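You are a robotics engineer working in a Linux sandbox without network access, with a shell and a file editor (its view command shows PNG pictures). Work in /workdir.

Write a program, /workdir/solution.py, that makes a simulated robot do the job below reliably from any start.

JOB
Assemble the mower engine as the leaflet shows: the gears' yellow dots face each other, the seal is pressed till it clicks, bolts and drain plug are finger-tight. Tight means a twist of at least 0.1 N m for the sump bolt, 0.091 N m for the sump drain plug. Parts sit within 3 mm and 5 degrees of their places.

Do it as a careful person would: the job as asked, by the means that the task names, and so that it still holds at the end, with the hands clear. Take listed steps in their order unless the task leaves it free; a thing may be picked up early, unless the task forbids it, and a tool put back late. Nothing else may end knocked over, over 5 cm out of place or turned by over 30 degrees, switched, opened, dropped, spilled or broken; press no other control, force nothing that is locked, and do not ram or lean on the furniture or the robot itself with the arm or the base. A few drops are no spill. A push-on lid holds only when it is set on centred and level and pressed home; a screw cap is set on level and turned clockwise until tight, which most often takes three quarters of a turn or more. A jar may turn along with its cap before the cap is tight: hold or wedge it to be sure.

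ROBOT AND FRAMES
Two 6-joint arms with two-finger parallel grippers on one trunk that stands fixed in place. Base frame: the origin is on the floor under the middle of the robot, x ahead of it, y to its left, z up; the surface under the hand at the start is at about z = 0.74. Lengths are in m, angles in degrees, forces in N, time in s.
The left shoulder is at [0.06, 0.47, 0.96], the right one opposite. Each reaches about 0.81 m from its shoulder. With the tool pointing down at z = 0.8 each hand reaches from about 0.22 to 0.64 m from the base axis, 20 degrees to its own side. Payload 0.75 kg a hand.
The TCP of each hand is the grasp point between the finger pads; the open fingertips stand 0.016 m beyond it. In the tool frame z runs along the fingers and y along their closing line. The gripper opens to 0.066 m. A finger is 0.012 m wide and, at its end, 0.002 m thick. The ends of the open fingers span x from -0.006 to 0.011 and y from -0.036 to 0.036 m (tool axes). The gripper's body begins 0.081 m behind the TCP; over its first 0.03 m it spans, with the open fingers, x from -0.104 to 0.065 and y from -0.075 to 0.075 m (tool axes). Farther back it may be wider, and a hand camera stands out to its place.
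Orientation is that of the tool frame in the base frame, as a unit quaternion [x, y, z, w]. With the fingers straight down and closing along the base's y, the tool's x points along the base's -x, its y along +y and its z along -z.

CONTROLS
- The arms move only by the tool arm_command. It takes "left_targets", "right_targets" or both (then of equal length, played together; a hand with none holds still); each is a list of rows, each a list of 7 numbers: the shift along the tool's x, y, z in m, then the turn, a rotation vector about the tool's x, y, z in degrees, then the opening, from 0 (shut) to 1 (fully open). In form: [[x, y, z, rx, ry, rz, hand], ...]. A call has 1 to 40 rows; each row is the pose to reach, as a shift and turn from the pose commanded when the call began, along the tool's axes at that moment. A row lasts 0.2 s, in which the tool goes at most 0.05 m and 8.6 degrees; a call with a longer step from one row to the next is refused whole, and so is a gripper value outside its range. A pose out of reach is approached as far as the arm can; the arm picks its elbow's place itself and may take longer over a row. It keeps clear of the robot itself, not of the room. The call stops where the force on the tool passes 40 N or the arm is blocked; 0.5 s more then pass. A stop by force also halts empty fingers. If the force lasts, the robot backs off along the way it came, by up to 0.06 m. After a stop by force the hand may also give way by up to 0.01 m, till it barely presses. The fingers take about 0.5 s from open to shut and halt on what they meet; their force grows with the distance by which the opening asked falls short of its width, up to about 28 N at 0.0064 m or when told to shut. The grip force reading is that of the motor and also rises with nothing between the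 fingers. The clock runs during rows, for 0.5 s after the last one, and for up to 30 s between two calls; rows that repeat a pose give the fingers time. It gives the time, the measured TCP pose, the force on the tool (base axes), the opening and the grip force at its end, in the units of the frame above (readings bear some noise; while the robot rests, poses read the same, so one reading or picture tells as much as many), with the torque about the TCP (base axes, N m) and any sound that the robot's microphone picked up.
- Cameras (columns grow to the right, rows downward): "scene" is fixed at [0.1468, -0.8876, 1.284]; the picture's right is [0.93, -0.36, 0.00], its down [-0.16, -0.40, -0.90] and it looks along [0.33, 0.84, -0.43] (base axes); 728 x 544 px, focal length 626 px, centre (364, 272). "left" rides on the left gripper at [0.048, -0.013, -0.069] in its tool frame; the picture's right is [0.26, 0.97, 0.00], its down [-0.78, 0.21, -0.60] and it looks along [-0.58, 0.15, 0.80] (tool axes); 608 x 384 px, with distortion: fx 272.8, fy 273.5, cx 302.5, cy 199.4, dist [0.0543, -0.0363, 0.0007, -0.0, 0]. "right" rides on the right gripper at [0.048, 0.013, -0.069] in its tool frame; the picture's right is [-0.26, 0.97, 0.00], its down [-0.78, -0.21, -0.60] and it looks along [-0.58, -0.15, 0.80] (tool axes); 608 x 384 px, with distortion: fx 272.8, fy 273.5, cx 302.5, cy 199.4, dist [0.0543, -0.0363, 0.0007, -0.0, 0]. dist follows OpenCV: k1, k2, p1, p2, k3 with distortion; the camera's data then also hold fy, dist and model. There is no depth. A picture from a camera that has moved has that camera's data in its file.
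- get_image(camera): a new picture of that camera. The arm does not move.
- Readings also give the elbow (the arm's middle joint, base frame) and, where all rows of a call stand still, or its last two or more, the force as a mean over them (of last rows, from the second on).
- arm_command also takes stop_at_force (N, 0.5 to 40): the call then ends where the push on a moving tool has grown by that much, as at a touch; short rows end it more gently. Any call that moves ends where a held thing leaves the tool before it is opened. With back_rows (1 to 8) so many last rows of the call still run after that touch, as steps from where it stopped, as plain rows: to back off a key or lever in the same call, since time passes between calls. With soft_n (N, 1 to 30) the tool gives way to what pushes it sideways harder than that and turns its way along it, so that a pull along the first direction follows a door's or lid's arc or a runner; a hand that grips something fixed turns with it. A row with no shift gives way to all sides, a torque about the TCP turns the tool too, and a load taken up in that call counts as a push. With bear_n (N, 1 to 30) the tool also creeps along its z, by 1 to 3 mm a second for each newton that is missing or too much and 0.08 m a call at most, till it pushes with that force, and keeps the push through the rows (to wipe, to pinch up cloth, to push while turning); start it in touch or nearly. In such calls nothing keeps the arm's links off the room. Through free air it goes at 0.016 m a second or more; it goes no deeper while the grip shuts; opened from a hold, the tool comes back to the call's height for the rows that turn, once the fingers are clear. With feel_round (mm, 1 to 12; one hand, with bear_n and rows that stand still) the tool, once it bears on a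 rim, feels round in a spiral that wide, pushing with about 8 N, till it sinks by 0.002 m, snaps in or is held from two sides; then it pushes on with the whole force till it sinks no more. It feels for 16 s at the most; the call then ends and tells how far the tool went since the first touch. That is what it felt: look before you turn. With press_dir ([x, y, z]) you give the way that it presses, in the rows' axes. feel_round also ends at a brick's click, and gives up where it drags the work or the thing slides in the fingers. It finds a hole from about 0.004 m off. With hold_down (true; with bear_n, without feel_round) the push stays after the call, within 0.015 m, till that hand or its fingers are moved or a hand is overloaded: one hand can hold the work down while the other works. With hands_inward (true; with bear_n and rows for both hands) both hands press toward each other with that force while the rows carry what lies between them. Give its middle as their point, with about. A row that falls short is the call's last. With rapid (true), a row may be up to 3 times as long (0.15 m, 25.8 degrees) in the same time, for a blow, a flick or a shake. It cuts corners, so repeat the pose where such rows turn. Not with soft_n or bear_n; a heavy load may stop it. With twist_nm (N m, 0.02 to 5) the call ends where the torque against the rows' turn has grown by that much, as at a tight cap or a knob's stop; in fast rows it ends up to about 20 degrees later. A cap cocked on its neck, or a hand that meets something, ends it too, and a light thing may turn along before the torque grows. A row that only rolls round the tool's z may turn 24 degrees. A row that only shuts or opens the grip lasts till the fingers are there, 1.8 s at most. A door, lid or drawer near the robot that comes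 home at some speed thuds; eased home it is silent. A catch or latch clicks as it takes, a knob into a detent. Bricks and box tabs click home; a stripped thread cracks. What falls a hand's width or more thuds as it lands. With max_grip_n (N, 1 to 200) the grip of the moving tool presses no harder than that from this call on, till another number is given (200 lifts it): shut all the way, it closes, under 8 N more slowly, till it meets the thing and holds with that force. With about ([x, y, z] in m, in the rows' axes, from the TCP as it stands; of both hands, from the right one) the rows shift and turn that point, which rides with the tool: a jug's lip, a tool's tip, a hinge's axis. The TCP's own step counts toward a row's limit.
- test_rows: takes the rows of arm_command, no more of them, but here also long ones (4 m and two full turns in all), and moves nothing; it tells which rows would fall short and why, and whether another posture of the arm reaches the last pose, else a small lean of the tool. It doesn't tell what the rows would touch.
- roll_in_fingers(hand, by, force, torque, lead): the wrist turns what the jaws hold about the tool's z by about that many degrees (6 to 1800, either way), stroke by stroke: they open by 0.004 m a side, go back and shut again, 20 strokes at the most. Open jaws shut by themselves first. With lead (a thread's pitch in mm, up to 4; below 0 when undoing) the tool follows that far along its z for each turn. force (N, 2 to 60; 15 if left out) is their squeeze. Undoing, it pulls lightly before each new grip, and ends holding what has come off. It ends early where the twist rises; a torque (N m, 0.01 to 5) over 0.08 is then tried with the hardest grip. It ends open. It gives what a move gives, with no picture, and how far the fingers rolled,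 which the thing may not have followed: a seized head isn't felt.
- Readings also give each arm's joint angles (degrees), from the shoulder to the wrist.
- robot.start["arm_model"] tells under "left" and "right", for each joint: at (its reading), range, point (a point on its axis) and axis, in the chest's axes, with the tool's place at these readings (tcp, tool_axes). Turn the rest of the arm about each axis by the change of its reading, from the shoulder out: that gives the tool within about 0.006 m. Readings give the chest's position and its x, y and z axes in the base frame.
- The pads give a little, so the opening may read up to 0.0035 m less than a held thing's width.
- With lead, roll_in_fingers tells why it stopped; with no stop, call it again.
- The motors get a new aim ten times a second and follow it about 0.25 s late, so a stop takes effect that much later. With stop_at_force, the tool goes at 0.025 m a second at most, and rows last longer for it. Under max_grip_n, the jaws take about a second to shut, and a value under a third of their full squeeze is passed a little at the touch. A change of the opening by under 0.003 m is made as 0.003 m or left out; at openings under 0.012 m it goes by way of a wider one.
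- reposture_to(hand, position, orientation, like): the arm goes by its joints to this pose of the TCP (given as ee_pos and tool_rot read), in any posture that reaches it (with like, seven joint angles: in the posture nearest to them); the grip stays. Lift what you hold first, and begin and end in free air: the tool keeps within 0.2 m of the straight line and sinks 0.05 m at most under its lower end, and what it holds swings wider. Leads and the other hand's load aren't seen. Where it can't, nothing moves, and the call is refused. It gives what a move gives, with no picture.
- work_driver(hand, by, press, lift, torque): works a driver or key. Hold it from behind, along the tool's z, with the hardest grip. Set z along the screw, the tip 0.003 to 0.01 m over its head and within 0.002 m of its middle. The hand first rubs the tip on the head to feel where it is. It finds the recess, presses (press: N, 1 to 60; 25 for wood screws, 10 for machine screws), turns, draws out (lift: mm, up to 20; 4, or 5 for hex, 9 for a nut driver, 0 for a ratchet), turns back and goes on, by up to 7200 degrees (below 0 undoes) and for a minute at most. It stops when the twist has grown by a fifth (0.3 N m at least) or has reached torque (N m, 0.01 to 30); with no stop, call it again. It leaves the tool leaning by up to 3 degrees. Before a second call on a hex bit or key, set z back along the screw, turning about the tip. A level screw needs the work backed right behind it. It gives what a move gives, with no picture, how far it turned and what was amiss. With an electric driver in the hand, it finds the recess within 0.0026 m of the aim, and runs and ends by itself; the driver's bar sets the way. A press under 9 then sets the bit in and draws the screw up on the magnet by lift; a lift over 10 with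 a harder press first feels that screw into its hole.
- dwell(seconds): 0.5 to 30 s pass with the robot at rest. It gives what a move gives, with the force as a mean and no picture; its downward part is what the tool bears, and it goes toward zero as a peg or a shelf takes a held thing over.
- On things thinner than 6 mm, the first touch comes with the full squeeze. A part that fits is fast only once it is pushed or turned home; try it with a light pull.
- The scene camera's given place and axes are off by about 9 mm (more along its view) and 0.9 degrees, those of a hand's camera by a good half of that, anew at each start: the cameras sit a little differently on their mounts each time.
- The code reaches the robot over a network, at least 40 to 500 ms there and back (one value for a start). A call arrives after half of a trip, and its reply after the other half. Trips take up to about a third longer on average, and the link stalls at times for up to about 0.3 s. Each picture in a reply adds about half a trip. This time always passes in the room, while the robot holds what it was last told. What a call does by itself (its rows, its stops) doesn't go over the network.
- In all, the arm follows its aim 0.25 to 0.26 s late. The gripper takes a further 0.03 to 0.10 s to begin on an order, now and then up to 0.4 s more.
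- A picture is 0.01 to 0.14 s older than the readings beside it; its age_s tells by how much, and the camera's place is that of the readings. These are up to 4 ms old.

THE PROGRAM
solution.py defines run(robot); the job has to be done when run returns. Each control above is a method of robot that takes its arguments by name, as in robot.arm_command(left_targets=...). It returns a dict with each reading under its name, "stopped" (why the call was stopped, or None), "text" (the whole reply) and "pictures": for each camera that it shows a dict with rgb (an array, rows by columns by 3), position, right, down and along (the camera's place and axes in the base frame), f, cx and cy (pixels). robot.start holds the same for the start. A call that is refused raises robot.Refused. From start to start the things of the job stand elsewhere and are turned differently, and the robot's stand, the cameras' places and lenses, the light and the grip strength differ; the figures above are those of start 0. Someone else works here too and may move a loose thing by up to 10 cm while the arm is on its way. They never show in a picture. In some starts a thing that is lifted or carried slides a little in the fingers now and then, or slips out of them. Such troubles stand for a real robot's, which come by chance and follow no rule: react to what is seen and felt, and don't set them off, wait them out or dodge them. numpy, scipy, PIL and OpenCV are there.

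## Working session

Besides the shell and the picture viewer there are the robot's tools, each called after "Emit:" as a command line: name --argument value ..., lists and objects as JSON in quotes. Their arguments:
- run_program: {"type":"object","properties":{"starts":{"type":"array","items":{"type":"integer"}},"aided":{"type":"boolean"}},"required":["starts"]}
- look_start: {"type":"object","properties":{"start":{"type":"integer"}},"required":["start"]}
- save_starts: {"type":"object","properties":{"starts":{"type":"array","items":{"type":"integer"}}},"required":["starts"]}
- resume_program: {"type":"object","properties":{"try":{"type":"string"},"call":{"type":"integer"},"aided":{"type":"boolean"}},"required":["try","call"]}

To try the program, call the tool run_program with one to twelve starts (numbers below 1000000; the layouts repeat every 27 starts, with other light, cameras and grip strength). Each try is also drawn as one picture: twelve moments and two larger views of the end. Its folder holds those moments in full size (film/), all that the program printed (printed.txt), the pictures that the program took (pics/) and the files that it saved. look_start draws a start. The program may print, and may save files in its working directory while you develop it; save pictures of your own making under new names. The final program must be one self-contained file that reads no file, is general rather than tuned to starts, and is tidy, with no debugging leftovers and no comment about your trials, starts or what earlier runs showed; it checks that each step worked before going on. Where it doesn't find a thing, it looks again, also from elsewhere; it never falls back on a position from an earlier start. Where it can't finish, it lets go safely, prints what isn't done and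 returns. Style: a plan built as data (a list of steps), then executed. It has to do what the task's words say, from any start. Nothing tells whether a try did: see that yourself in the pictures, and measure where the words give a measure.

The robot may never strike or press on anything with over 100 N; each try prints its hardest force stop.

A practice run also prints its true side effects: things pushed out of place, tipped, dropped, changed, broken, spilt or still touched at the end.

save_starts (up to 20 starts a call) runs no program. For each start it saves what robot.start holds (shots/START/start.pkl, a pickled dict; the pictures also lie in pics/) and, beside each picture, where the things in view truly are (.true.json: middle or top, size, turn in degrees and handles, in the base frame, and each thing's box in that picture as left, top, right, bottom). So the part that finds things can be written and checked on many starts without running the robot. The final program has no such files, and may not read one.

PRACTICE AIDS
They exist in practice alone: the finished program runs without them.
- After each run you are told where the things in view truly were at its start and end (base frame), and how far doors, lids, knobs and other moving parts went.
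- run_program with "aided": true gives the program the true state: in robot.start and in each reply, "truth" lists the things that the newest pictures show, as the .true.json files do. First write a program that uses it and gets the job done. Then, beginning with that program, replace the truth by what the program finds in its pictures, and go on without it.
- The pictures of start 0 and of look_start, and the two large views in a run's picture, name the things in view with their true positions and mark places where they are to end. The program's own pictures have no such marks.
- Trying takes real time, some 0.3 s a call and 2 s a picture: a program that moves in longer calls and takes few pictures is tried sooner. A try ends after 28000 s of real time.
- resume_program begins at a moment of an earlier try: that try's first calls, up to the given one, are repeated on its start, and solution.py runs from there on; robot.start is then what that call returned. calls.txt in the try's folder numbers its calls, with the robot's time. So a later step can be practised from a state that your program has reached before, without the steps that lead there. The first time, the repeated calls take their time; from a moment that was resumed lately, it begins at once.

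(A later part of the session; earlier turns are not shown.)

```bash
cd /workdir; cat dev/src/h_room.py dev/src/i_plan.py
```

```text
# ---------------------------------------------------------------------------- room for the hand

def section(x0, x1, y0, y1, z, step, filled=False):
    """Points round a rectangle across the tool, or all over it; in millimetres."""
    xs, ys = (np.linspace(a, b, int((b - a) / step) + 2) for a, b in ((x0, x1), (y0, y1)))
    return [(x, y, z) for x in xs for y in ys if filled or x in (x0, x1) or y in (y0, y1)]


FINGER_DEPTHS, FINGER_SIDES = (-15.5, 45, 81), ((-1.5, -23, -27), (9.5, 21, 21), (0, 5.5, 8), (2.3, 28, 28))
FINGER_SKIN = np.vstack([section(*(np.interp(-z, FINGER_DEPTHS, side) for side in FINGER_SIDES), z, 3 + (15.5 - z) / 8)
                         for z in (15.5, 12.5, 9, 5, 0, -6, -13, -21, -30, -40, -51, -63, -75)]) * MM
BODY_SKIN = np.vstack([section(*sides, filled=True) for sides in (
    (-20, 20, -78, 78, -76.5, 10), (-38, 32, -78, 78, -92, 14), (40, 58, -28, 28, -76.5, 10), (67, 67, -28, 28, -88, 10),
    (-106, -60, -28, 28, -97, 14), (-122, -122, -28, 28, -126, 14))] + [section(-48, 48, -48, 48, z, 24) for z in (-140, -170, -200, -230)]) * MM
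# The robot's own body reaches to this x, up to this height.
TRUNK, TRUNK_TOP = 0.168, 0.97


def hand_points(width):
    """Points on the hand at this opening, in the tool's frame."""
    finger = FINGER_SKIN + [0, width / 2, 0]
    return np.vstack([finger, finger * [1, -1, 1], BODY_SKIN])


class Relief:
    """The heights of the things on the bench, grown sideways by several margins."""

    CORNER, SIZE, MARGINS = np.array([0.1, -0.8]), (900, 1600), np.array([0, 1, 2, 3, 5, 8, 12])

    def __init__(self, things):
        heights = np.zeros(self.SIZE, np.float32)
        heights[:round((TRUNK - self.CORNER[0]) / MM) - 6] = TRUNK_TOP
        for thing in things:
            points = carry(thing.T, thing.shape.cloud)
            np.maximum.at(heights, self.cells(points), points[:, 2].astype(np.float32))
        heights = cv2.morphologyEx(heights, cv2.MORPH_CLOSE, np.ones((3, 3)))
        self.maps = np.dstack([cv2.dilate(heights, cv2.getStructuringElement(cv2.MORPH_ELLIPSE, (2 * m + 1,) * 2))
                               for m in self.MARGINS])

    def cells(self, points):
        return tuple(np.clip((points[..., k] - self.CORNER[k]) / MM + 0.5, 0, self.SIZE[k] - 1).astype(int) for k in (0, 1))

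    def room(self, poses, points, upright, floor):
        """For each pose of these points, how near they come to a thing; room above one counts upright times."""
        placed = (points @ np.swapaxes(poses[..., :3, :3], -1, -2) + poses[..., None, :3, 3]).astype(np.float32)
        over = np.maximum(placed[..., 2:] - self.maps[self.cells(placed)], 0)
        room = np.hypot(self.MARGINS.astype(np.float32) * MM, upright * over).min((-1, -2))
        return np.where(placed[..., 2].min(-1) > BENCH + floor, np.minimum(room, 12 * MM), 0)

    def free_spots(self, bench, radius):
        """Places in the middle of the bench that are open for this radius, the most open first."""
        free = np.zeros(self.SIZE, np.uint8)
        cv2.fillConvexPoly(free, cv2.convexHull(np.int32(self.cells(bench)[::-1]).T.copy()), 1)
        places = np.array(list(itertools.product(np.arange(0.26, 0.62 + radius, 0.01), np.arange(-0.4 - 2 * radius, 0.4 + 2 * radius, 0.01))))
        room = cv2.distanceTransform(free * (self.maps[..., 0] == 0), cv2.DIST_L2, 5)[self.cells(places)] * MM
        spots = []
        for i in np.argsort(-room)[:(room > radius).sum()]:
            if all(norm(places[i] - spot) > 35 * MM for spot in spots):
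                spots.append(places[i])
        return spots


# ---------------------------------------------------------------------------- grips

# How a kind is held: the width between the fingers, how far down its axis the fingertips go and its greatest
# width across the fingers' way (mm), and the tool's pitches to that axis. A kind's first hold seats it. The others,
# at a cost, only move it on the bench: the tool may be rolled, and the thing lie askew till the fingers shut.
Hold = namedtuple('Hold', 'width floor across pitches cost roll askew', defaults=(range(0, 41, 10), 0, 0, 0))
ANY_PITCH = range(0, 141, 10)
HOLDS = {
    'timing gear': [Hold(38, 4, 42)], 'camshaft': [Hold(14, 54, 14, range(0, 71, 10))], 'governor gear': [Hold(43, 1.5, 47)],
    'sleeve': [Hold(12, 9.5, 12, ANY_PITCH)], 'washer': [Hold(35, -0.5, 36)], 'bearing': [Hold(42, 3, 44)],
    'dowel': [Hold(10, 9.5, 10, ANY_PITCH), Hold(10, 12, 10, ANY_PITCH, 1)], 'gasket': [Hold(17.5, -1.5, 19)], 'cover': [Hold(45, 27, 46, range(0, 46, 5))],
    'plug': [Hold(16, 11.2, 18.5, ANY_PITCH)], 'seal': [Hold(35.8, 2.5, 36)], 'pulley': [Hold(52, 8, 54)],
    'bolt': [Hold(13, 40.3, 15, ANY_PITCH), Hold(49, 19.5, 50, (82, 90, 98), 3, 90),
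             *(Hold(8, floor, 8 + abs(askew) / 3.5, range(30, 141, 6), (30 - floor) / 8 + (askew / 25) ** 2, 0, askew)
               for floor in (19, 13, 7, 1) for askew in (0, 18, -18, 35, -35, 50, -50))],
}
# A camshaft that lies upside down is taken by its lower end.
UPENDED = Hold(14, -2, 14, range(100, 181, 10))
BURDENS = {'camshaft': 0.45, 'cover': 0.45}
# A firm grip buckles the gasket and squashes the seal: the fingers shut on them only to this width.
GENTLE = {'gasket': 17 * MM, 'seal': 32 * MM}
# How far apart (mm) the fingertips stand on a part to press it down.
PRESSING = {'timing gear': 27, 'sleeve': 0, 'washer': 27, 'bearing': 27, 'dowel': 0, 'cover': 39, 'seal': 27, 'pulley': 22}
REMEDIES = {'gasket': 'coax', **dict.fromkeys(PRESSING, 'press')}


def awkwardness(arm, tools, rise, relief=None, width=OPEN, burden=0.0):
    """The cost of each of these tool poses, to be come down to from this much higher with the fingers so wide."""
    cost = np.full(len(tools), np.inf)
    slant, skew = np.arccos(np.clip(-tools[:, 2, 2], -1, 1)), np.abs(tools[:, 2, 1])
    some = np.flatnonzero((slant < 56 * DEG) & (skew < 0.7))
    low, high = arm.rough_joints(tools[some]), arm.rough_joints(pose(UP * rise) @ tools[some])
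    leeway = np.minimum(arm.chain.leeway(low), arm.chain.leeway(high))
    strain = np.maximum(arm.chain.strain(low, tools[some], burden) - arm.STRENGTH + 0.1, 0)
    off_trunk = (tools[some, 0, :3] @ BODY_SKIN.T).min(1) + tools[some, 0, 3] - TRUNK
    cost[some] = np.where((leeway > 1.5 * DEG) & (np.abs(low - high).max(-1) < 60 * DEG) & (off_trunk > 0),
                          (np.maximum(15 * DEG - leeway, 0) / (7 * DEG)) ** 2 + 3 * strain + 4 * np.exp(-off_trunk / (8 * MM)), np.inf)
    if relief:
        some = np.isfinite(cost)
        room = relief.room(tools[some], hand_points(width), 3.0, -1.6 * MM - 5 * MM * skew[some])
        cost[some] += np.where(room > 0.5 * MM, 12 * np.exp(-room / (1.5 * MM)) + (12 * MM - room) / (30 * MM), np.inf)
    for mishap in arm.mishaps:
        cost += 5 * np.exp(-norm(tools[:, :3, 3] - mishap[:3, 3]) / (100 * MM) - ((tools - mishap)[:, :3, :3] ** 2).sum((1, 2)))
    # The wrist is softest against a slant across the arm.
    sideways = np.cross(unit((tools[:, :3, 3] - arm.chain.shoulder) * [1, 1, 0]), tools[:, :3, 2])[:, 2]
    return cost + (slant / (25 * DEG)) ** 2 + (skew / 0.2) ** 2 + (sideways / 0.4) ** 2


def grip_sites(kind):
    """Where and facing which way the fingers may take a kind. The cover swings unless its boss is held by two of its twelve flats."""
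    if kind != 'gasket':
        step = 30 if kind == 'cover' else 6 if kind in THREADED else 10
        return np.array([pose(rotation=rot_z(heading * DEG)) for heading in range(0, 360, step)])
    band, eyes = Shape(1).line(belt(WALL, 0), 0, 1, 0).edges, np.array(DOWELS_AT + BOLTS_AT)
    band = band[norm(band[:, None, :2] - eyes).argmin(0)]
    return np.array([pose((np.r_[eye, 0] + 0.7 * outward) * MM, rot_z(bearing(along * way)))
                     for eye, along, outward in zip(eyes, band[:, 3:6], band[:, 6:]) for way in (1, -1)])


def fouls(kind, hold, grip):
    """Whether the shutting fingers would meet a wider piece of the thing than the one that they are to hold."""
    x, y, z = (carry(inverse(squared(grip, hold)), SHAPES[kind].cloud) / MM).T
    back, front, inner = (np.interp(-z, FINGER_DEPTHS, side) for side in FINGER_SIDES[:3])
    between = (x > back - 2.5) & (x < front + 2.5) & (z < 17)
    return sum((side * y - inner).max(initial=0, where=between) for side in (1, -1)) > hold.width + 2


@functools.cache
def grips(kind, hold):
    """The tool's poses in the frame of a thing that it holds so, by pitch and site."""
    sites, table = grip_sites(kind), []
    for pitch in np.union1d(hold.pitches, np.negative(hold.pitches)) * DEG:
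        axes = tool_axes(0, pitch)
        pad = np.array([4, 0, 15 - (3 - 5 * abs(np.cos(pitch)) if hold.cost else 4 * abs(np.sin(pitch)))])
        if kind in THIN:
            # Only the lower corner of a slanting fingertip gets at the edge of a thin thing.
            pad = pad - [3.5 * np.sign(np.round(axes[2, 0], 3)), 0, 0]
        lowest = ((np.array([(-1, 0, 15), (9, 0, 15), (-4, 0, 7), (10.5, 0, 7)]) - pad) @ axes[2]).min()
        table.append(sites @ pose(UP * (hold.floor - lowest) * MM, axes @ rot_z((hold.roll + hold.askew) * DEG)) @ pose(-pad * MM))
    return np.array([row for row in table if not (hold.cost and fouls(kind, hold, row[0]))])


def squared(grip, hold):
    """What becomes of a grip once the fingers have shut."""
    return turned(grip, rot(grip[:3, 2] * -hold.askew * DEG), carry(grip, [4 * MM, 0, 0]))


def drawbacks(kind, hold, grips):
    """The cost of grips that slant on a thin thing, take the gasket elsewhere than at a dowel's eye,
    take a hexagon by its corners, or hide a bolt's shank behind its head."""
    if kind in THIN:
        elsewhere = norm(grips[..., :2, 3] - feet(kind)[0, :2]) > 20 * MM
        return 12 * (1 + grips[..., 2, 2]) + 15.0 * elsewhere
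    if kind not in THREADED or hold.cost:
        return 0.0
    off_flats = wrap(np.arctan2(grips[..., 1, 0], grips[..., 0, 0]), 60 * DEG) / (30 * DEG)
    end_on = np.abs(grips[..., 2, :3] @ unit(np.array([44, 0, -82]))) > np.cos(27 * DEG)
    return 2.0 * off_flats ** 2 if kind == 'plug' else 0.5 * off_flats ** 2 + 5.0 * end_on


def grip_costs(arm, kind, hold, T, rise, relief=None, spare=3 * MM):
    table = grips(kind, hold)
    costs = awkwardness(arm, T @ table.reshape(-1, 4, 4), rise, relief, hold.across * MM + 2 * spare, BURDENS.get(kind, 0))
    return costs.reshape(table.shape[:2]) + hold.cost + drawbacks(kind, hold, table)


# ---------------------------------------------------------------------------- the plan

# Where a part goes in the engine's frame: its place, and the heights of its foot where it has to find a way in,
# where it is let go and where it ends (all in mm); how hard it may be pushed (N); its turn; what is done to it then.
Step = namedtuple('Step', 'kind at mouths release seat force turn finish', defaults=(0, 0.0, None))
CRANK_END, CRANK_STEP, DOWEL_END = 146, 120, 82.7
PLAN = [
    Step('timing gear', (0, 0), [CRANK_END, CRANK_STEP], 61.6, 61.6, 14, bearing(CAM_AT)),
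    Step('camshaft', CAM_AT, [39], 27, 27, 8, bearing(CAM_AT) + np.pi),
    Step('governor gear', GOVERNOR_AT, [86.5], 62.8, 62.8, 8),
    Step('sleeve', GOVERNOR_AT, [86.5], 73.5, 73.5, 5),
    Step('washer', (0, 0), [CRANK_END], 122, 75.6),
    Step('bearing', (0, 0), [CRANK_END, CRANK_STEP], 112, 77.6, 8, finish='press'),
    *(Step('dowel', at, [RIM], 64, 62.7, 26, finish='press') for at in DOWELS_AT),
    Step('gasket', (0, 0), [DOWEL_END], 81.5, RIM),
    Step('cover', (0, 0), [CRANK_END, 111.5, 88, DOWEL_END], 73.5, 73.5, 14),
    *(Step('bolt', at, [98.2], 70, 60.3, 5, finish='screw') for at in BOLTS_AT),
    Step('plug', PLUG_AT, [103.8], 104.3, 95.2, finish='screw'),
    Step('seal', (0, 0), [CRANK_END], 122, 108, finish='press'),
    Step('pulley', (0, 0), [CRANK_END], 119.9, 119.9, 20),
]
HOVER, THREAD, FIRST_TURN = 30 * MM, 1.25 * MM, 40 * DEG
# Costs: of a stop on the bench, and of grips that are better avoided, likely to fail and not worth a try.
DETOUR, TIGHT, CORNERED, HOPELESS = 3.0, 8.0, 13.0, 36.0
ATTEMPTS = 6

Pick = namedtuple('Pick', 'cost arm hold grip')


def cheapest(options):
    return min(options, key=lambda option: option[0])


def step_of(thing):
    return next(step for step in PLAN if step.kind == thing.kind)


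def picks(arms, kind, hold, T, relief, onward=(0, 0)):
    """Each arm's best way to take a kind from this pose with this hold, given what the way on will cost."""
    for arm, then in zip(arms, onward):
        costs = grip_costs(arm, kind, hold, T, HOVER, relief) + then
        best = np.unravel_index(costs.argmin(), costs.shape)
        yield Pick(costs[best], arm, hold, grips(kind, hold)[best])


def easy_picks(arms, thing, relief, limit=np.inf):
    """The ways to take a thing with any hold that may cost less than the limit, the easiest first."""
    found = []
    for hold in [UPENDED] if upside_down(thing) else HOLDS[thing.kind]:
        if hold.cost <= min([limit, *(pick.cost for pick in found)]):
            found += picks(arms, thing.kind, hold, thing.T, relief)
    return sorted(found, key=lambda pick: pick.cost)


def clearance(step, height):
    """How far above this height a hand is clear of the engine."""
    return (step.mouths[0] + 12 - height) * MM


class Routes:
    """The ways in which the arms can bring a part to its place."""

    def __init__(self, shop, step, thing):
        self.arms, self.thing, self.kind, self.hold = shop.arms, thing, step.kind, HOLDS[step.kind][0]
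        self.relief, self.burden = shop.relief(thing), BURDENS.get(step.kind, 0)
        self.spots = self.relief.free_spots(shop.bench, min(norm(thing.shape.cloud - thing.shape.cloud.mean(0)).max() + 6 * MM, 80 * MM))
        self.goal, self.rise = shop.place_of(step, step.release), clearance(step, step.release)
        self.seats = [self.seat_costs(arm) for arm in self.arms]
        self.least = np.min(self.seats) + (0 if 0 in LOOKS[self.kind].leans else 5)

    def seat_costs(self, arm):
        """What each grip costs at the end of the way."""
        costs = grip_costs(arm, self.kind, self.hold, self.goal, self.rise, self.relief, 1.5 * MM) + self.keeling(grips(self.kind, self.hold))
        return costs if self.kind in KEYED else costs.min(1, keepdims=True)

    def keeling(self, grips):
        """The cost of pushing a dowel home with slanting fingers."""
        return (np.arccos(np.clip(-grips[..., 2, 2], -1, 1)) / (15 * DEG)) ** 2 * (self.kind == 'dowel')

    def direct(self, T, relief=None):
        return cheapest(picks(self.arms, self.kind, self.hold, T, relief, self.seats))

    def best_pick(self, detour):
        """The pick that leads straight to the seat, unless a stop on the bench makes all easier."""
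        best = self.direct(self.thing.T, self.relief)
        for pick in easy_picks(self.arms, self.thing, self.relief, best.cost)[:3]:
            if pick.cost + detour + self.least < best.cost:
                onward, _ = self.stopover(pick.arm, squared(pick.grip, pick.hold), pick.hold)
                best = cheapest([best, pick._replace(cost=pick.cost + detour + onward)])
        return best

    def seating(self, arm, grip, hold):
        """The cost of seating the part from this grip, and its pose for that."""
        goals = np.array([spun(self.goal, turn) for turn in np.arange(0, 1 if self.kind in KEYED else 360, 5) * DEG])
        costs = awkwardness(arm, goals @ grip, self.rise, self.relief, (hold.across + 3) * MM, self.burden)
        if self.kind == 'plug':
            costs = np.max([np.roll(costs, turn) for turn in range(round(FIRST_TURN / (5 * DEG)) + 1)], axis=0)
        return cheapest(zip(costs + (drawbacks(self.kind, hold, grip) + self.keeling(grip) if hold == self.hold else np.inf), goals))

    def stopover(self, arm, grip, hold):
        """The cost of going on from this grip by way of a place on the bench, and the part's pose there."""
        turns, lying = [rot_z(turn) for turn in np.arange(0, 360, 15) * DEG], lean(self.thing.T) > 70 * DEG
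        rests = turns * (0 in LOOKS[self.kind].leans) + [R @ self.thing.T[:3, :3] for R in turns if lying]
        rests = [set_on_bench(self.thing.at(pose(rotation=R))).T for R in rests]
        guesses = []
        for spot in self.spots:
            poses = pose([*spot, 0]) @ rests
            costs = awkwardness(arm, poses @ grip, HOVER, burden=self.burden)
            costs[self.relief.room(poses, self.thing.at(pose()).points(), 3.0, -MM) < 5 * MM] = np.inf
            some = np.argsort(costs)[:min(np.isfinite(costs).sum(), 12 if lying or self.kind in KEYED else 1)]
            guesses += [(costs[i] + self.direct(poses[i]).cost, poses[i]) for i in some]
        best = np.inf, None
        for guess, T in sorted(guesses, key=lambda guess: guess[0]):
            if guess < best[0] - 0.7:
                down = awkwardness(arm, shifted(T, UP * 2.5 * MM)[None] @ grip, HOVER, self.relief, (hold.across + 6) * MM, self.burden)[0]
                best = cheapest([best, (down + self.direct(T, self.relief).cost, T)])
        return best


class Raking(Routes):
    """The ways in which the arms can push a thing out of a corner with the tip of a bolt."""

    def __init__(self, shop, bolt, target, last):
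        self.arms, self.target, self.others = shop.arms, target, [thing for thing in shop.others(bolt) if thing is not target]
        self.cleared = Relief(self.others)
        strokes = [stroke for turn in range(0, 360, 15) for stroke in self.strokes_along(level(turn * DEG), last)]
        self.strokes = sorted(strokes, key=lambda stroke: stroke[0])[:24]
        super().__init__(shop, step_of(bolt), bolt)
        self.rise = HOVER

    def strokes_along(self, way, last):
        """The pushes this way, well into where the target is easy to take: their costs, and the tip's start, way and length."""
        body, kind, options, before = self.target.points(), self.target.kind, [(np.inf, 0)], np.inf
        middle, tucked, toil = np.r_[body.mean(0)[:2], BENCH], overlap(self.target, self.others), 4 * max(-way @ last, 0)
        for far in np.arange(15, 200, 15) * MM:
            there = self.target.at(shifted(self.target.T, way * far))
            grazing = max(overlap(there, self.others) - tucked, 0)
            toil += 0.75 + 12 * grazing
            if grazing > 0.25 or toil > min(options)[0]:
                break
            cost = min(pick.cost for hold in HOLDS[kind][:3] for pick in picks(self.arms, kind, hold, there.T, self.cleared))
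            options.append((max(cost, before) + toil, far))
            before = cost
        (cost, far), across = min(options), np.cross(UP, way)
        sides = (body - middle) @ across
        for aside, worse in ((0, 0), (0.6 * sides.min(), 4), (0.6 * sides.max(), 4)) if far else ():
            starts = middle + across * aside - way * np.arange(-25, 60)[:, None] * MM
            near = norm(starts[:, None, :2] - body[:, :2]).min(1) < 7.5 * MM
            # A ring is drawn by its hole.
            first = 25 if not aside and not near[25] else np.flatnonzero(near).max() + 1
            yield cost + worse, starts[first] + UP * 2 * MM, way, min(far, 50 * MM) + 8 * MM

    def pushing(self, arm, grip):
        """The cost of the best push with this grip on the bolt, the bolt's pose at its start, and its way."""
        probe = self.thing.at(inverse(grip)).points(120)
        radial = bearing(self.target.middle - arm.chain.shoulder)
        tools = np.array([pose(rotation=tool_axes(radial + turn, slant) @ rot_z(roll)) for slant, turn, roll in
                          np.array(list(itertools.product(range(2, 51, 8), range(-60, 61, 30), range(0, 360, 20)))) * DEG])
        tools = tools[(tools @ inverse(grip))[:, 2, 2] > np.cos(62 * DEG)]
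        bolts = tools @ inverse(grip)
        tools[:, :3, 3] -= bolts[:, :3, 3] + bolts[:, :3, 2] * 2 * MM
        tools[:, 2, 3] -= (tools[:, 2, :3] @ probe.T).min(1) + tools[:, 2, 3]
        best = np.inf, None, None
        for worth, start, way, whole in self.strokes:
            # A shank that leans over the thing would ride up on it.
            slant = bolts[:, :3, 2] @ way
            costs = riding = np.where(slant > 0, 16, 3) * slant ** 2
            for length in np.linspace(0, whole, int(whole / (17 * MM)) + 2):
                some, relief = np.flatnonzero(costs + worth < best[0]), self.cleared if length else self.relief
                if not len(some):
                    break
                poses, before = pose(start + way * length) @ tools[some], costs[some]
                room = relief.room(poses, probe, 3.0, 0.0)
                here = awkwardness(arm, poses, HOVER, relief, self.hold.width * MM) + np.where(room > 0.5 * MM, 8 * np.exp(-room / MM), np.inf)
                costs = np.full(len(tools), np.inf)
                costs[some] = np.maximum(before, here + riding[some])
                total = costs.min() + worth + (whole - length) / (12 * MM)
                if length > 18 * MM and total < best[0]:
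                    best = total, pose(start) @ tools[costs.argmin()] @ inverse(grip), way * length
        return best

    def seat_costs(self, arm):
        table = grips(self.kind, self.hold)[:, 0]
        return np.array([[self.pushing(arm, grip)[0] if 0.45 < -grip[2, 2] < 0.8 else np.inf] for grip in table])

    def seating(self, arm, grip, hold):
        return self.pushing(arm, grip)[:2] if hold == self.hold else (np.inf, None)


class Tipping(Routes):
    """The ways in which the arms can tip a camshaft that lies upside down over the rim of its gear."""

    def arc(self, T, count):
        """Its poses from this one till it is past its balance, and the way in which the hand then draws back."""
        ahead, body = unit(-T[:3, 2] * [1, 1, 0]), self.thing.at(T).points()
        rim = carry(T, UP * 42 * MM) + 40 * MM * np.cross(T[:3, 2], np.cross(UP, ahead)) * -1
        poses = [turned(T, rot(np.cross(UP, ahead) * turn), rim) for turn in np.linspace(0, lean(T) - 75 * DEG, count)]
        return np.array([shifted(P, UP * (body[:, 2].min() - self.thing.at(P).points()[:, 2].min())) for P in poses]), (40 * ahead + 25 * UP) * MM

    def direct(self, T, relief=None):
        (poses, back), table = self.arc(T, 4), grips(self.kind, UPENDED).reshape(-1, 4, 4)
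        if relief and relief.room(poses[1:], self.thing.at(pose()).points(), 3.0, -5 * MM).min() < 3 * MM:
            return Pick(np.inf, None, None, None)
        options = []
        for arm in self.arms:
            costs = np.max([awkwardness(arm, P @ table, HOVER, relief, 26 * MM) for P in (*poses, shifted(poses[-1], back))], axis=0)
            options.append(Pick(costs.min(), arm, UPENDED, table[costs.argmin()]))
        return cheapest(options)
```

```bash
cd /workdir; sed -n 1,440p dev/src/j_shop.py
```

```text
# ---------------------------------------------------------------------------- the work

PAD, TIP = np.array([4, 0, 13]) * MM, np.array([4, 0, 15]) * MM
SEEN, PLAIN, FLUSH = 0.62, 0.85, 2 * MM


def slacks(sideways, height, tilt, spin):
    """Weights for a nudge, from how much is allowed in mm and degrees."""
    return np.diag(1 / np.r_[np.array([sideways, sideways, height]) * MM, np.array([tilt, tilt, spin]) * DEG])


def stroke_for(tool):
    """How far the fingers can roll a hexagon in one go."""
    return (120 if tool[2, 2] < -np.cos(7 * DEG) else 60) * DEG


class Load:
    """A thing in the fingers."""

    def __init__(self, arm, thing, hold, grip):
        self.arm, self.thing, self.hold, self.origin = arm, thing, hold, thing.T
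        self.score, self.usual, self.doubtful = 1.2, 1.2, False
        inside = inverse(arm.tool) @ thing.T
        pinched = carry(inside, carry(grip, PAD))
        if not hold.roll:
            inside = turned(inside, righting(inside[:3, 2], unit(inside[:3, 2] * [1, 0, 1])), pinched)
        if thing.kind in THREADED:
            inside = spun(inside, wrap(bearing(inside[1, :2]) - 90 * DEG, 60 * DEG))
        self.inside = self.at_first = shifted(inside, [0, -pinched[1], 0])

    @property
    def T(self):
        return self.arm.tool @ self.inside

    @property
    def grip(self):
        return inverse(self.inside)

    @property
    def lost(self):
        return self.score < 0.5 or self.arm.width < (0.75 * self.hold.width - 1.5) * MM

    def tool_for(self, T):
        return T @ self.grip

    def tool_to_rest(self, T):
        """The tool's pose for setting it down. If it has swung too far, the bench has to turn it back."""
        return T @ inverse(self.at_first) if self.arm.joints_for(self.tool_for(T)) is None else self.tool_for(T)

    def measure(self, others, doubt=0.93, earlier=None):
        """Looks how the thing lies in the fingers; under this share of its usual score, also whether it has slid or swung."""
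        view = self.arm.look()
        views = [view]
        if earlier:
            earlier.T = view.T
            views.append(earlier)
        axes, pinch, own = view.tool[:3, :3], carry(view.tool, PAD), self.T[:3, 2]

        def merit(fit):
            """The farther off a fit is, the better it has to be."""
            moved = norm(self.thing.at(fit[1]).points(50) - self.thing.at(self.T).points(50)).mean()
            return fit[0] - min(moved / (16 * MM), 0.27)

        def drawn(T):
            thing, lever = self.thing.at(T), T[:3, 3] - pinch
            likely = np.vstack([freedom((0.7, 0.3, 0.7), (2 if thing.kind == 'gasket' else 0.5, 2, 0), axes, lever),
                                np.r_[np.cross(own, lever), own] * DEG])
            thing.T = refine(T, sightings(thing, views, others, 8 * MM), likely, (5, 3, 2, 1.5, 1.5))
            return rate(thing, sightings(thing, views, others), others), thing.T

        (score, T), self.doubtful = drawn(self.T), False
        if score < doubt * self.usual:
            sights = sightings(self.thing.at(self.T), views, others, 25 * MM)
            swings = [axes[:, 1] * a for a in range(-32, 33, 4)]
            if self.thing.kind == 'gasket':
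                swings += [axis * a for axis in (own, axes[:, 0]) for a in range(-12, 13, 2)]
            slides = np.array([np.r_[axes @ [x, 0, z], 0, 0, 0] for x in range(-9, 10) for z in range(-10, 11)]) * MM
            guesses = [search([turned(self.T, rot(swing * DEG), pinch)], sights, slides, 1.5 * MM) for swing in swings]
            guesses = sorted(guesses, key=lambda guess: -guess[1])[:5] + [search([self.T], sights, slides / 3, MM)]
            fits = [drawn(drawn(guess)[1]) for guess, _ in guesses]
            other = max(fits, key=lambda fit: fit[0])  #dev
            note('slid?', score, other[0], gap(self.inside, inverse(view.tool) @ other[1]) / SCALE) if other[0] > score + 0.1 else 0  #dev
            score, T = max([(score, T), *fits], key=merit)
            self.doubtful = any(fit[0] > score + 0.1 for fit in fits)
        note('measure', self.thing.kind, gap(self.inside, inverse(view.tool) @ T) / SCALE, score, self.arm.width / MM, view=view, things=[self.thing.at(T), self.thing.at(self.T)])  #dev
        self.score, self.usual = score, max(score, self.usual)
        if score > 0.5:
            self.inside = inverse(view.tool) @ T
        return view

    def check(self, others):
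        before, view = self.inside, self.measure(others)
        if self.thing.kind in SLIM and (self.doubtful or self.score < 0.5 or norm(gap(before, self.inside)[:3]) > 1.5 * MM):
            # What lies behind a slim part may be taken for it, but not in two pictures from different heights.
            self.inside = before
            self.arm.lift(15 * MM)
            self.measure(others, earlier=view)
        if self.lost:
            raise Trouble('the %s is not in the fingers' % self.thing.kind)


class Shop:
    """The two arms and what is known of the things on the bench."""

    def __init__(self, robot):
        self.robot = robot
        self.arms = [Arm(robot, hand) for hand in ('left', 'right')]
        self.things, self.mounted, self.bench, self.surveys = [], [], None, 0
        self.busy, self.load, self.views, self.strokes = None, None, [], 16

    @property
    def loose(self):
        return [thing for thing in self.things if thing.kind not in FIXTURES and thing not in self.mounted]

    def others(self, without):
        return [thing for thing in self.things if thing is not without]

    def relief(self, without=None):
        """The other things, as the hand has to keep clear of them. It may touch what the thin washer lies on."""
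        thin = without and without.kind == 'washer'
        return Relief([other.at(shifted(other.T, -UP * 4 * MM)) if thin and rests_on(without, other) else other
                       for other in self.others(without)])

    def place_of(self, step, height):
        for thing in self.things:
            if thing.kind == 'crankcase':
                return thing.T @ pose(np.r_[step.at, height] * MM, rot_z(step.turn))
        raise Trouble('the crankcase is not to be seen')

    # ------------------------------------------------------------------------ getting about

    def move(self, arm, goal, opening=None):
        """Brings an arm to these readings by a way that is clear of everything, and sets the fingers once it is up."""
        load, opening = self.load if self.load and self.load.arm is arm else None, arm.opening if opening is None else opening
        relief, points = self.relief(load and load.thing), hand_points(max(arm.width, opening))
        if load:
            points = np.vstack([points, load.thing.at(load.inside).points(400)])

        def room(way):
            return relief.room(np.array([arm.tool_pose(q) for q in way]), points, 0.6, 12 * MM)

        def across(i, j, arch):
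            t = np.linspace(0, 1, int(np.abs((up[i] - down[j]) * [3, 3, 2, 1, 1, 0.7]).sum() / (5 * DEG)) + 3)[:, None]
            return up[i] + (down[j] - up[i]) * t - np.sin(np.pi * t) * SHOULDER * arch * 5 * DEG

        if arm is not self.busy:
            # A stop of the other arm may have reset this one's commanded pose.
            self.busy, arm.sure = arm, False
        arm.resume()
        if load and arm.strained:
            self.draw_in()
        up, down = arm.ladder(arm.q), arm.ladder(goal)
        rungs = [range(room(ladder).argmax(), len(ladder), 2) for ladder in (up, down)]
        best = -1.0, None
        for choice in sorted(itertools.product(*rungs, (0, 1, 2, 4)), key=lambda c: c[0] + c[1] + 2.5 * c[2]):
            best = max(best, (room(across(*choice)).min(), choice))
            if best[0] > 11 * MM:
                break
        note('move', arm.hand, best) if best[0] < 11 * MM else 0  #dev
        if best[0] < 2 * MM:
            raise Trouble('there is no clear way for the %s arm' % arm.hand)
        i, j, _ = best[1]
        rising, over, sinking = (arm.paced(way, pace) if len(way) > 1 else []
                                 for way, pace in ((up[:i + 1], 0.55), (across(*best[1]), 1.0), (down[j::-1], 0.55)))
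        onward = over + sinking + [goal]
        for path, fingers in [(rising, arm.opening), (onward, opening)] if rising and opening > arm.opening else [(rising + onward, opening)]:
            if not arm.follow(path, opening=fingers):
                raise Trouble('the %s arm was stopped on its way' % arm.hand)

    def draw_in(self):
        """Hauls the load toward the shoulder, high enough to pass over what is in the way."""
        arm, relief = self.load.arm, self.relief(self.load.thing)
        inward, points = unit((arm.chain.shoulder - arm.tool[:3, 3]) * [1, 1, 0]), self.load.thing.at(self.load.inside).points()
        for rise in np.arange(30, 150, 10) * MM:
            way = np.array([shifted(arm.tool, UP * rise + inward * step * MM) for step in range(-10, 120, 10)])
            if relief.room(way, points, 0.6, 12 * MM).min() > 11 * MM:
                break
        arm.haul(shifted(arm.tool, UP * rise))

    def travel(self, arm, T, opening=None):
        """Brings a tool to a pose, with the other arm out of the way."""
        goal = arm.joints_for(T)
        if goal is None:
            raise Trouble('the %s arm does not reach' % arm.hand)
        self.park([other for other in self.arms if other is not arm])
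        self.move(arm, goal, opening)

    def stand_over(self, point, tip, opening, rise, without=None, rolling=False, shunned=(), slope=np.zeros(3)):
        """Brings a point of a hand over a point, as upright as it reaches and with one finger up a slope; returns the arm and its pose down there."""
        relief, options = self.relief(without), []
        stances = [(0, turn) for turn in range(-150, 151, 15)] + list(itertools.product(range(2, 33, 2), (0, -15, 15, -30, 30)))
        for arm, (slant, turn) in itertools.product(self.arms, np.array(stances) * DEG):
            axes = tool_axes(bearing(point - arm.chain.shoulder) + turn, slant)
            # Slanting fingers dip as they roll.
            tool = pose(point + UP * rolling * np.sin(slant) * 10 * MM, axes) @ pose(-tip)
            sweep = np.array([spun(tool, side * stroke_for(tool) / 2) for side in (np.linspace(-1, 1, 7) if rolling else (0,))])
            cost = awkwardness(arm, sweep, rise, relief, opening).max() + slant / (4 * DEG) + abs(turn) / (90 * DEG)
            cost += sum(12 * np.exp(-norm(carry(tool, arm.mount[:3, 3]) - view.eye) / (60 * MM)) for view in shunned)
            options.append((cost + 200 * (slope @ axes[:, 0]) ** 2 + 0.5 * (arm is not self.busy), arm, tool))
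        cost, arm, tool = cheapest(options)
        note('stand', arm.hand, cost, float(np.arccos(-tool[2, 2]) / DEG))  #dev
        if not np.isfinite(cost):
            raise Trouble('no hand reaches the engine')
        self.travel(arm, shifted(tool, UP * rise), opening)
        return arm, tool

    def park(self, arms):
        for arm in sorted(arms, key=lambda arm: -arm.side * arm.tool[1, 3]):
            if np.abs(arm.q - station(arm, *PARK))[:5].max() > 5 * DEG:
                self.move(arm, station(arm, *PARK))

    # ------------------------------------------------------------------------ looking

    def survey(self):
        """Pictures of the whole bench from both hands, each time from other places."""
        aside = np.array([3, 0, 0, 0, 0, 12]) * DEG * (0, 1, -1, 2, -2)[self.surveys % 5]
        views, self.surveys = [], self.surveys + 1
        self.park(self.arms)
        for arm in self.arms:
            for place in SURVEY:
                self.move(arm, np.clip(station(arm, *place) + aside, Chain.LOW, Chain.HIGH), OPEN)
                views.append(arm.look())
            self.park([arm])
        return views

    def get_ready(self):
        views = self.survey()
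        while calibrate(self.arms, views) < 20:
            if self.surveys == 3:
                raise Trouble('the grain of the bench does not show')
            views += self.survey()
        for arm in self.arms:
            find_fingertips(arm, views)
        self.views, (self.things, self.bench) = views, find_all(views, EVERYTHING, [])
        keep(self, views)  #dev

    def take_stock(self):
        """Looks the bench over again, and seeks the things that are not where they were."""
        views = self.survey()
        for thing in self.loose:
            seen = fit(thing, views, self.things)
            note('stock', thing.kind, thing.middle, seen.score) if seen.score < 0.9 else 0  #dev
            if seen.score > 0.8:
                thing.T = seen.T
            else:
                self.things.remove(thing)
        missing = Counter(EVERYTHING) - Counter(thing.kind for thing in self.things)
        found = find_all(views, list(missing.elements()), self.things, self.bench)[0]
        note('found', *[(t.kind, t.middle / MM, float(lean(t.T) / DEG), t.score) for t in found])  #dev
        self.things += found
        keep(self, views)  #dev

    def seek(self, thing):
        """Finds a thing that has been pushed about, from those places of the survey that show its spot best."""
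        others, views = self.others(thing), []
        for view in sorted((sight.view for sight in sightings(thing, self.views, others)), key=self.views.index):
            self.park([arm for arm in self.arms if arm is not view.arm])
            self.move(view.arm, view.q)
            carried = [self.load.thing.at(self.load.T).points(20)] if self.load and self.load.arm is view.arm else []
            views.append(view.arm.look(carried))
        found, _ = find_all(views, [thing.kind], others, self.bench, thing.middle[:2] - 0.12, (0.24, 0.24))
        note('sought', thing.middle / MM, *[(t.kind, t.middle / MM, float(lean(t.T) / DEG), t.score) for t in found], view=views[0], things=found)  #dev
        if not found:
            raise Trouble('the %s has rolled away' % thing.kind)
        thing.T = found[0].T

    def recognise(self, arm, thing):
        """Looks whether a thing is still about where it was, and notes more exactly where."""
        view = arm.look()
        seen = fit(thing, [view], self.things, 3 * MM, respin=False)
        if seen.score < 0.85:
            other = fit(thing, [view], self.things, 12 * MM)
            seen = other if other.score > seen.score + 0.1 else seen
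        note('recognise', thing.kind, gap(thing.T, seen.T) / SCALE, seen.score, view=view, things=[seen])  #dev
        if seen.score > SEEN:
            thing.T = seen.T
        elif visible(thing.points(60), view, self.others(thing)).mean() > 0.3:
            raise Trouble('the %s is not where it was' % thing.kind)

    def gauge(self, step, thing):
        """Looks how high a part stands over its seat; from elsewhere too, if that is not plain to see."""
        seat, others, views = self.place_of(step, step.seat), self.others(thing), []
        there = thing.at(spun(seat, bearing((inverse(seat) @ thing.T)[:, 0])))
        ahead = np.array([-0.6, 0, 0.8]) * max(65 * MM, 1.3 * thing.radius)
        for attempt in range(3):
            if attempt or step.kind in BROAD:
                self.stand_over(there.middle, ahead, OPEN, 0.0, shunned=views)
            views.append(self.busy.look())
            highest = step.mouths[0] if attempt == 2 else step.release
            seen = fit_on_axis(there, views, others, max(highest - step.seat, 24) * MM)
            proud = (carry(seen.T, feet(step.kind))[:, 2] - seat[2, 3]).max()
            note('gauge', thing.kind, gap(seat, seen.T) / SCALE, proud / MM, seen.score, view=views[-1], things=[seen])  #dev
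            if seen.score > PLAIN and (attempt or not FLUSH < proud < 2 * FLUSH):
                break
        if seen.score < (0.8 if step.kind in BROAD else SEEN):
            self.mounted.remove(thing)
            raise Trouble('the %s does not show in its place' % step.kind)
        thing.T = seen.T
        return proud

    # ------------------------------------------------------------------------ handling

    def close_on(self, thing, pick):
        """From right above, goes down to a thing and grips it."""
        arm, tool = pick.arm, thing.T @ pick.grip
        near = shifted(tool, UP * np.clip(thing.points()[:, 2].max() - carry(tool, PAD)[2] + 5 * MM, 8 * MM, 22 * MM))
        arm.glide(near)
        arm.settle(near, carry(near, PAD), slacks(1, 1.5, 1.5, 1.5), 5)
        if thing.kind in THIN:
            # A thin thing may need the fingertips right on the bench, but they must not drag there.
            arm.poise(tool, carry(tool, PAD), slacks(0.8, 1.2, 1, 1))
            arm.dip(arm.tool[2, 3] - tool[2, 3] + 0.7 * MM)
            note('touch', gap(arm.tool, tool) / SCALE, arm.force)  #dev
            arm.relax()
        else:
            arm.glide(tool, 0.03)
            arm.settle(tool, carry(tool, PAD), slacks(1, 0.7, 1.5, 1.5), 6)
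        note('at grip', gap(arm.tool, tool) / SCALE)  #dev
        if norm(carry(arm.tool, PAD) - carry(tool, PAD)) > 4 * MM:
            raise Trouble('the %s hand does not get down to the %s' % (arm.hand, thing.kind))
        self.recognise(arm, thing)
        if norm(carry(thing.T @ pick.grip, PAD) - carry(tool, PAD)) > 4 * MM:
            raise Trouble('the %s has moved under the fingers' % thing.kind)
        if thing.kind in GENTLE:
            arm.pinch(GENTLE[thing.kind])
        else:
            arm.grip(0.0)
        arm.burden = BURDENS.get(thing.kind, 0.0)
        self.load = Load(arm, thing, pick.hold, squared(pick.grip, pick.hold))
        note('shut', arm.width / MM, arm.reply[arm.hand + '_finger_force'], gap(inverse(pick.grip), self.load.inside) / SCALE)  #dev

    def grasp(self, thing, pick):
        arm, relief = pick.arm, self.relief(thing)
        widths = np.minimum(pick.hold.across * MM + np.array([12, 9, 6]) * MM, OPEN)
        _, opening = cheapest((awkwardness(arm, thing.T @ pick.grip[None], HOVER, relief, w)[0] - w / (8 * MM), w) for w in widths)
        self.travel(arm, shifted(thing.T @ pick.grip, UP * HOVER), opening)
        self.recognise(arm, thing)
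        self.close_on(thing, pick)

    def take(self, thing, pick):
        self.grasp(thing, pick)
        if pick.arm.strained:
            self.draw_in()
        else:
            pick.arm.lift(HOVER)
        self.load.check(self.others(thing))

    def let_go(self, rise):
        load, arm = self.load, self.load.arm
        arm.relax()
        load.thing.T, self.load, arm.burden = load.T, None, 0.0
        arm.grip(min(max(load.hold.across * MM, arm.width) + 5 * MM, OPEN))
        arm.lift(rise)

    def put_down(self, T):
        load, arm = self.load, self.load.arm
        self.travel(arm, shifted(load.tool_to_rest(T), UP * HOVER))
        load.measure(self.others(load.thing))
        tool = load.tool_to_rest(T)
        arm.glide(shifted(tool, UP * 6 * MM))
        arm.settle(shifted(tool, UP * 6 * MM), T[:3, 3], slacks(1.5, 2, 1, 3), 3)
        arm.glide(shifted(tool, UP * -1 * MM), 0.02, free=False)
        note('down', gap(load.T, T) / SCALE)  #dev
        self.let_go(HOVER)
        load.thing.T = pose([*load.thing.T[:2, 3], T[2, 3]], T[:3, :3])

    def lay_aside(self):
        """Sets the load down on a free place, or else where it came from."""
        load = self.load
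        routes = (Tipping if load.hold == UPENDED else Routes)(self, step_of(load.thing), load.thing)
        spot = None if load.thing.kind in BROAD else routes.stopover(load.arm, load.grip, load.hold)[1]
        self.put_down(load.origin if spot is None else spot)

    def easiest(self, thing):
        return easy_picks(self.arms, thing, self.relief(thing))[0]

    def shift(self, thing):
        """Moves a thing to a free place."""
        pick = self.easiest(thing)
        if not np.isfinite(pick.cost):
            raise Trouble('no hand gets at the %s' % thing.kind)
        self.take(thing, pick)
        self.lay_aside()
        self.recognise(self.busy, thing)

    def uncover(self, thing):
        """Lays aside what lies on a thing."""
        for other in self.loose:
            if rests_on(other, thing):
                self.shift(other)

    def turn_over(self, camshaft):
        """Tips the camshaft right side up, or else moves it to where that can be done."""
        routes = Tipping(self, step_of(camshaft), camshaft)
        pick = routes.direct(camshaft.T, routes.relief)
        note('tipping', pick.cost, self.easiest(camshaft).cost)  #dev
        if pick.cost > CORNERED:
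            self.shift(camshaft)
        else:
            self.grasp(camshaft, pick)
            arm, (poses, back) = pick.arm, routes.arc(self.load.T, 20)
            arm.burden = 0.0
            arm.follow(arm.readings(poses @ self.load.grip), free=False)
            note('tipped', gap(self.load.T, poses[-1]) / SCALE, arm.force, view=arm.look(), things=[camshaft.at(self.load.T)])  #dev
            camshaft.T, self.load = poses[-1], None
            arm.grip(26 * MM)
            arm.glide(shifted(arm.tool, back), 0.03)
            arm.lift(HOVER)
        self.seek(camshaft)

    def bring(self, routes, detour):
        """Carries the load over its place and returns its pose for letting go; or sets it down for a better grip."""
        load, arm = self.load, self.load.arm
        for _ in range(4):
            grip = load.grip
            cost, goal = routes.seating(arm, grip, load.hold)
            onward, spot = routes.stopover(arm, grip, load.hold) if cost > routes.least + detour else (np.inf, None)
            if onward + detour < cost:
                self.put_down(spot)
                return self.recognise(arm, load.thing)
            if not np.isfinite(cost):
                break
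            self.travel(arm, shifted(load.tool_for(goal), UP * routes.rise))
            load.check(self.others(load.thing))
            if norm(gap(grip, load.grip)[3:]) < 3 * DEG:
                return goal
        raise Trouble('the %s lies badly in the fingers' % load.thing.kind)

    def push(self, routes):
        """Makes one stroke with the bolt in the hand, and looks where the thing has got to; returns the stroke's way."""
        load, arm, thing = self.load, self.load.arm, routes.target
        _, start, way = routes.pushing(arm, load.grip)
        if start is None:
            raise Trouble('the bolt lies badly in the fingers')
        tool = load.tool_for(start)
        note('stroke of', _, start[:3, 3] / MM, way / MM, float(lean(start) / DEG), float(np.arccos(-tool[2, 2]) / DEG))  #dev
        for rise, speed, slack in ((routes.rise, 0.06, slacks(1, 2, 2, 3)), (0, 0.03, slacks(1.2, 0.8, 2, 3))):
            arm.glide(shifted(tool, UP * rise), speed)
```

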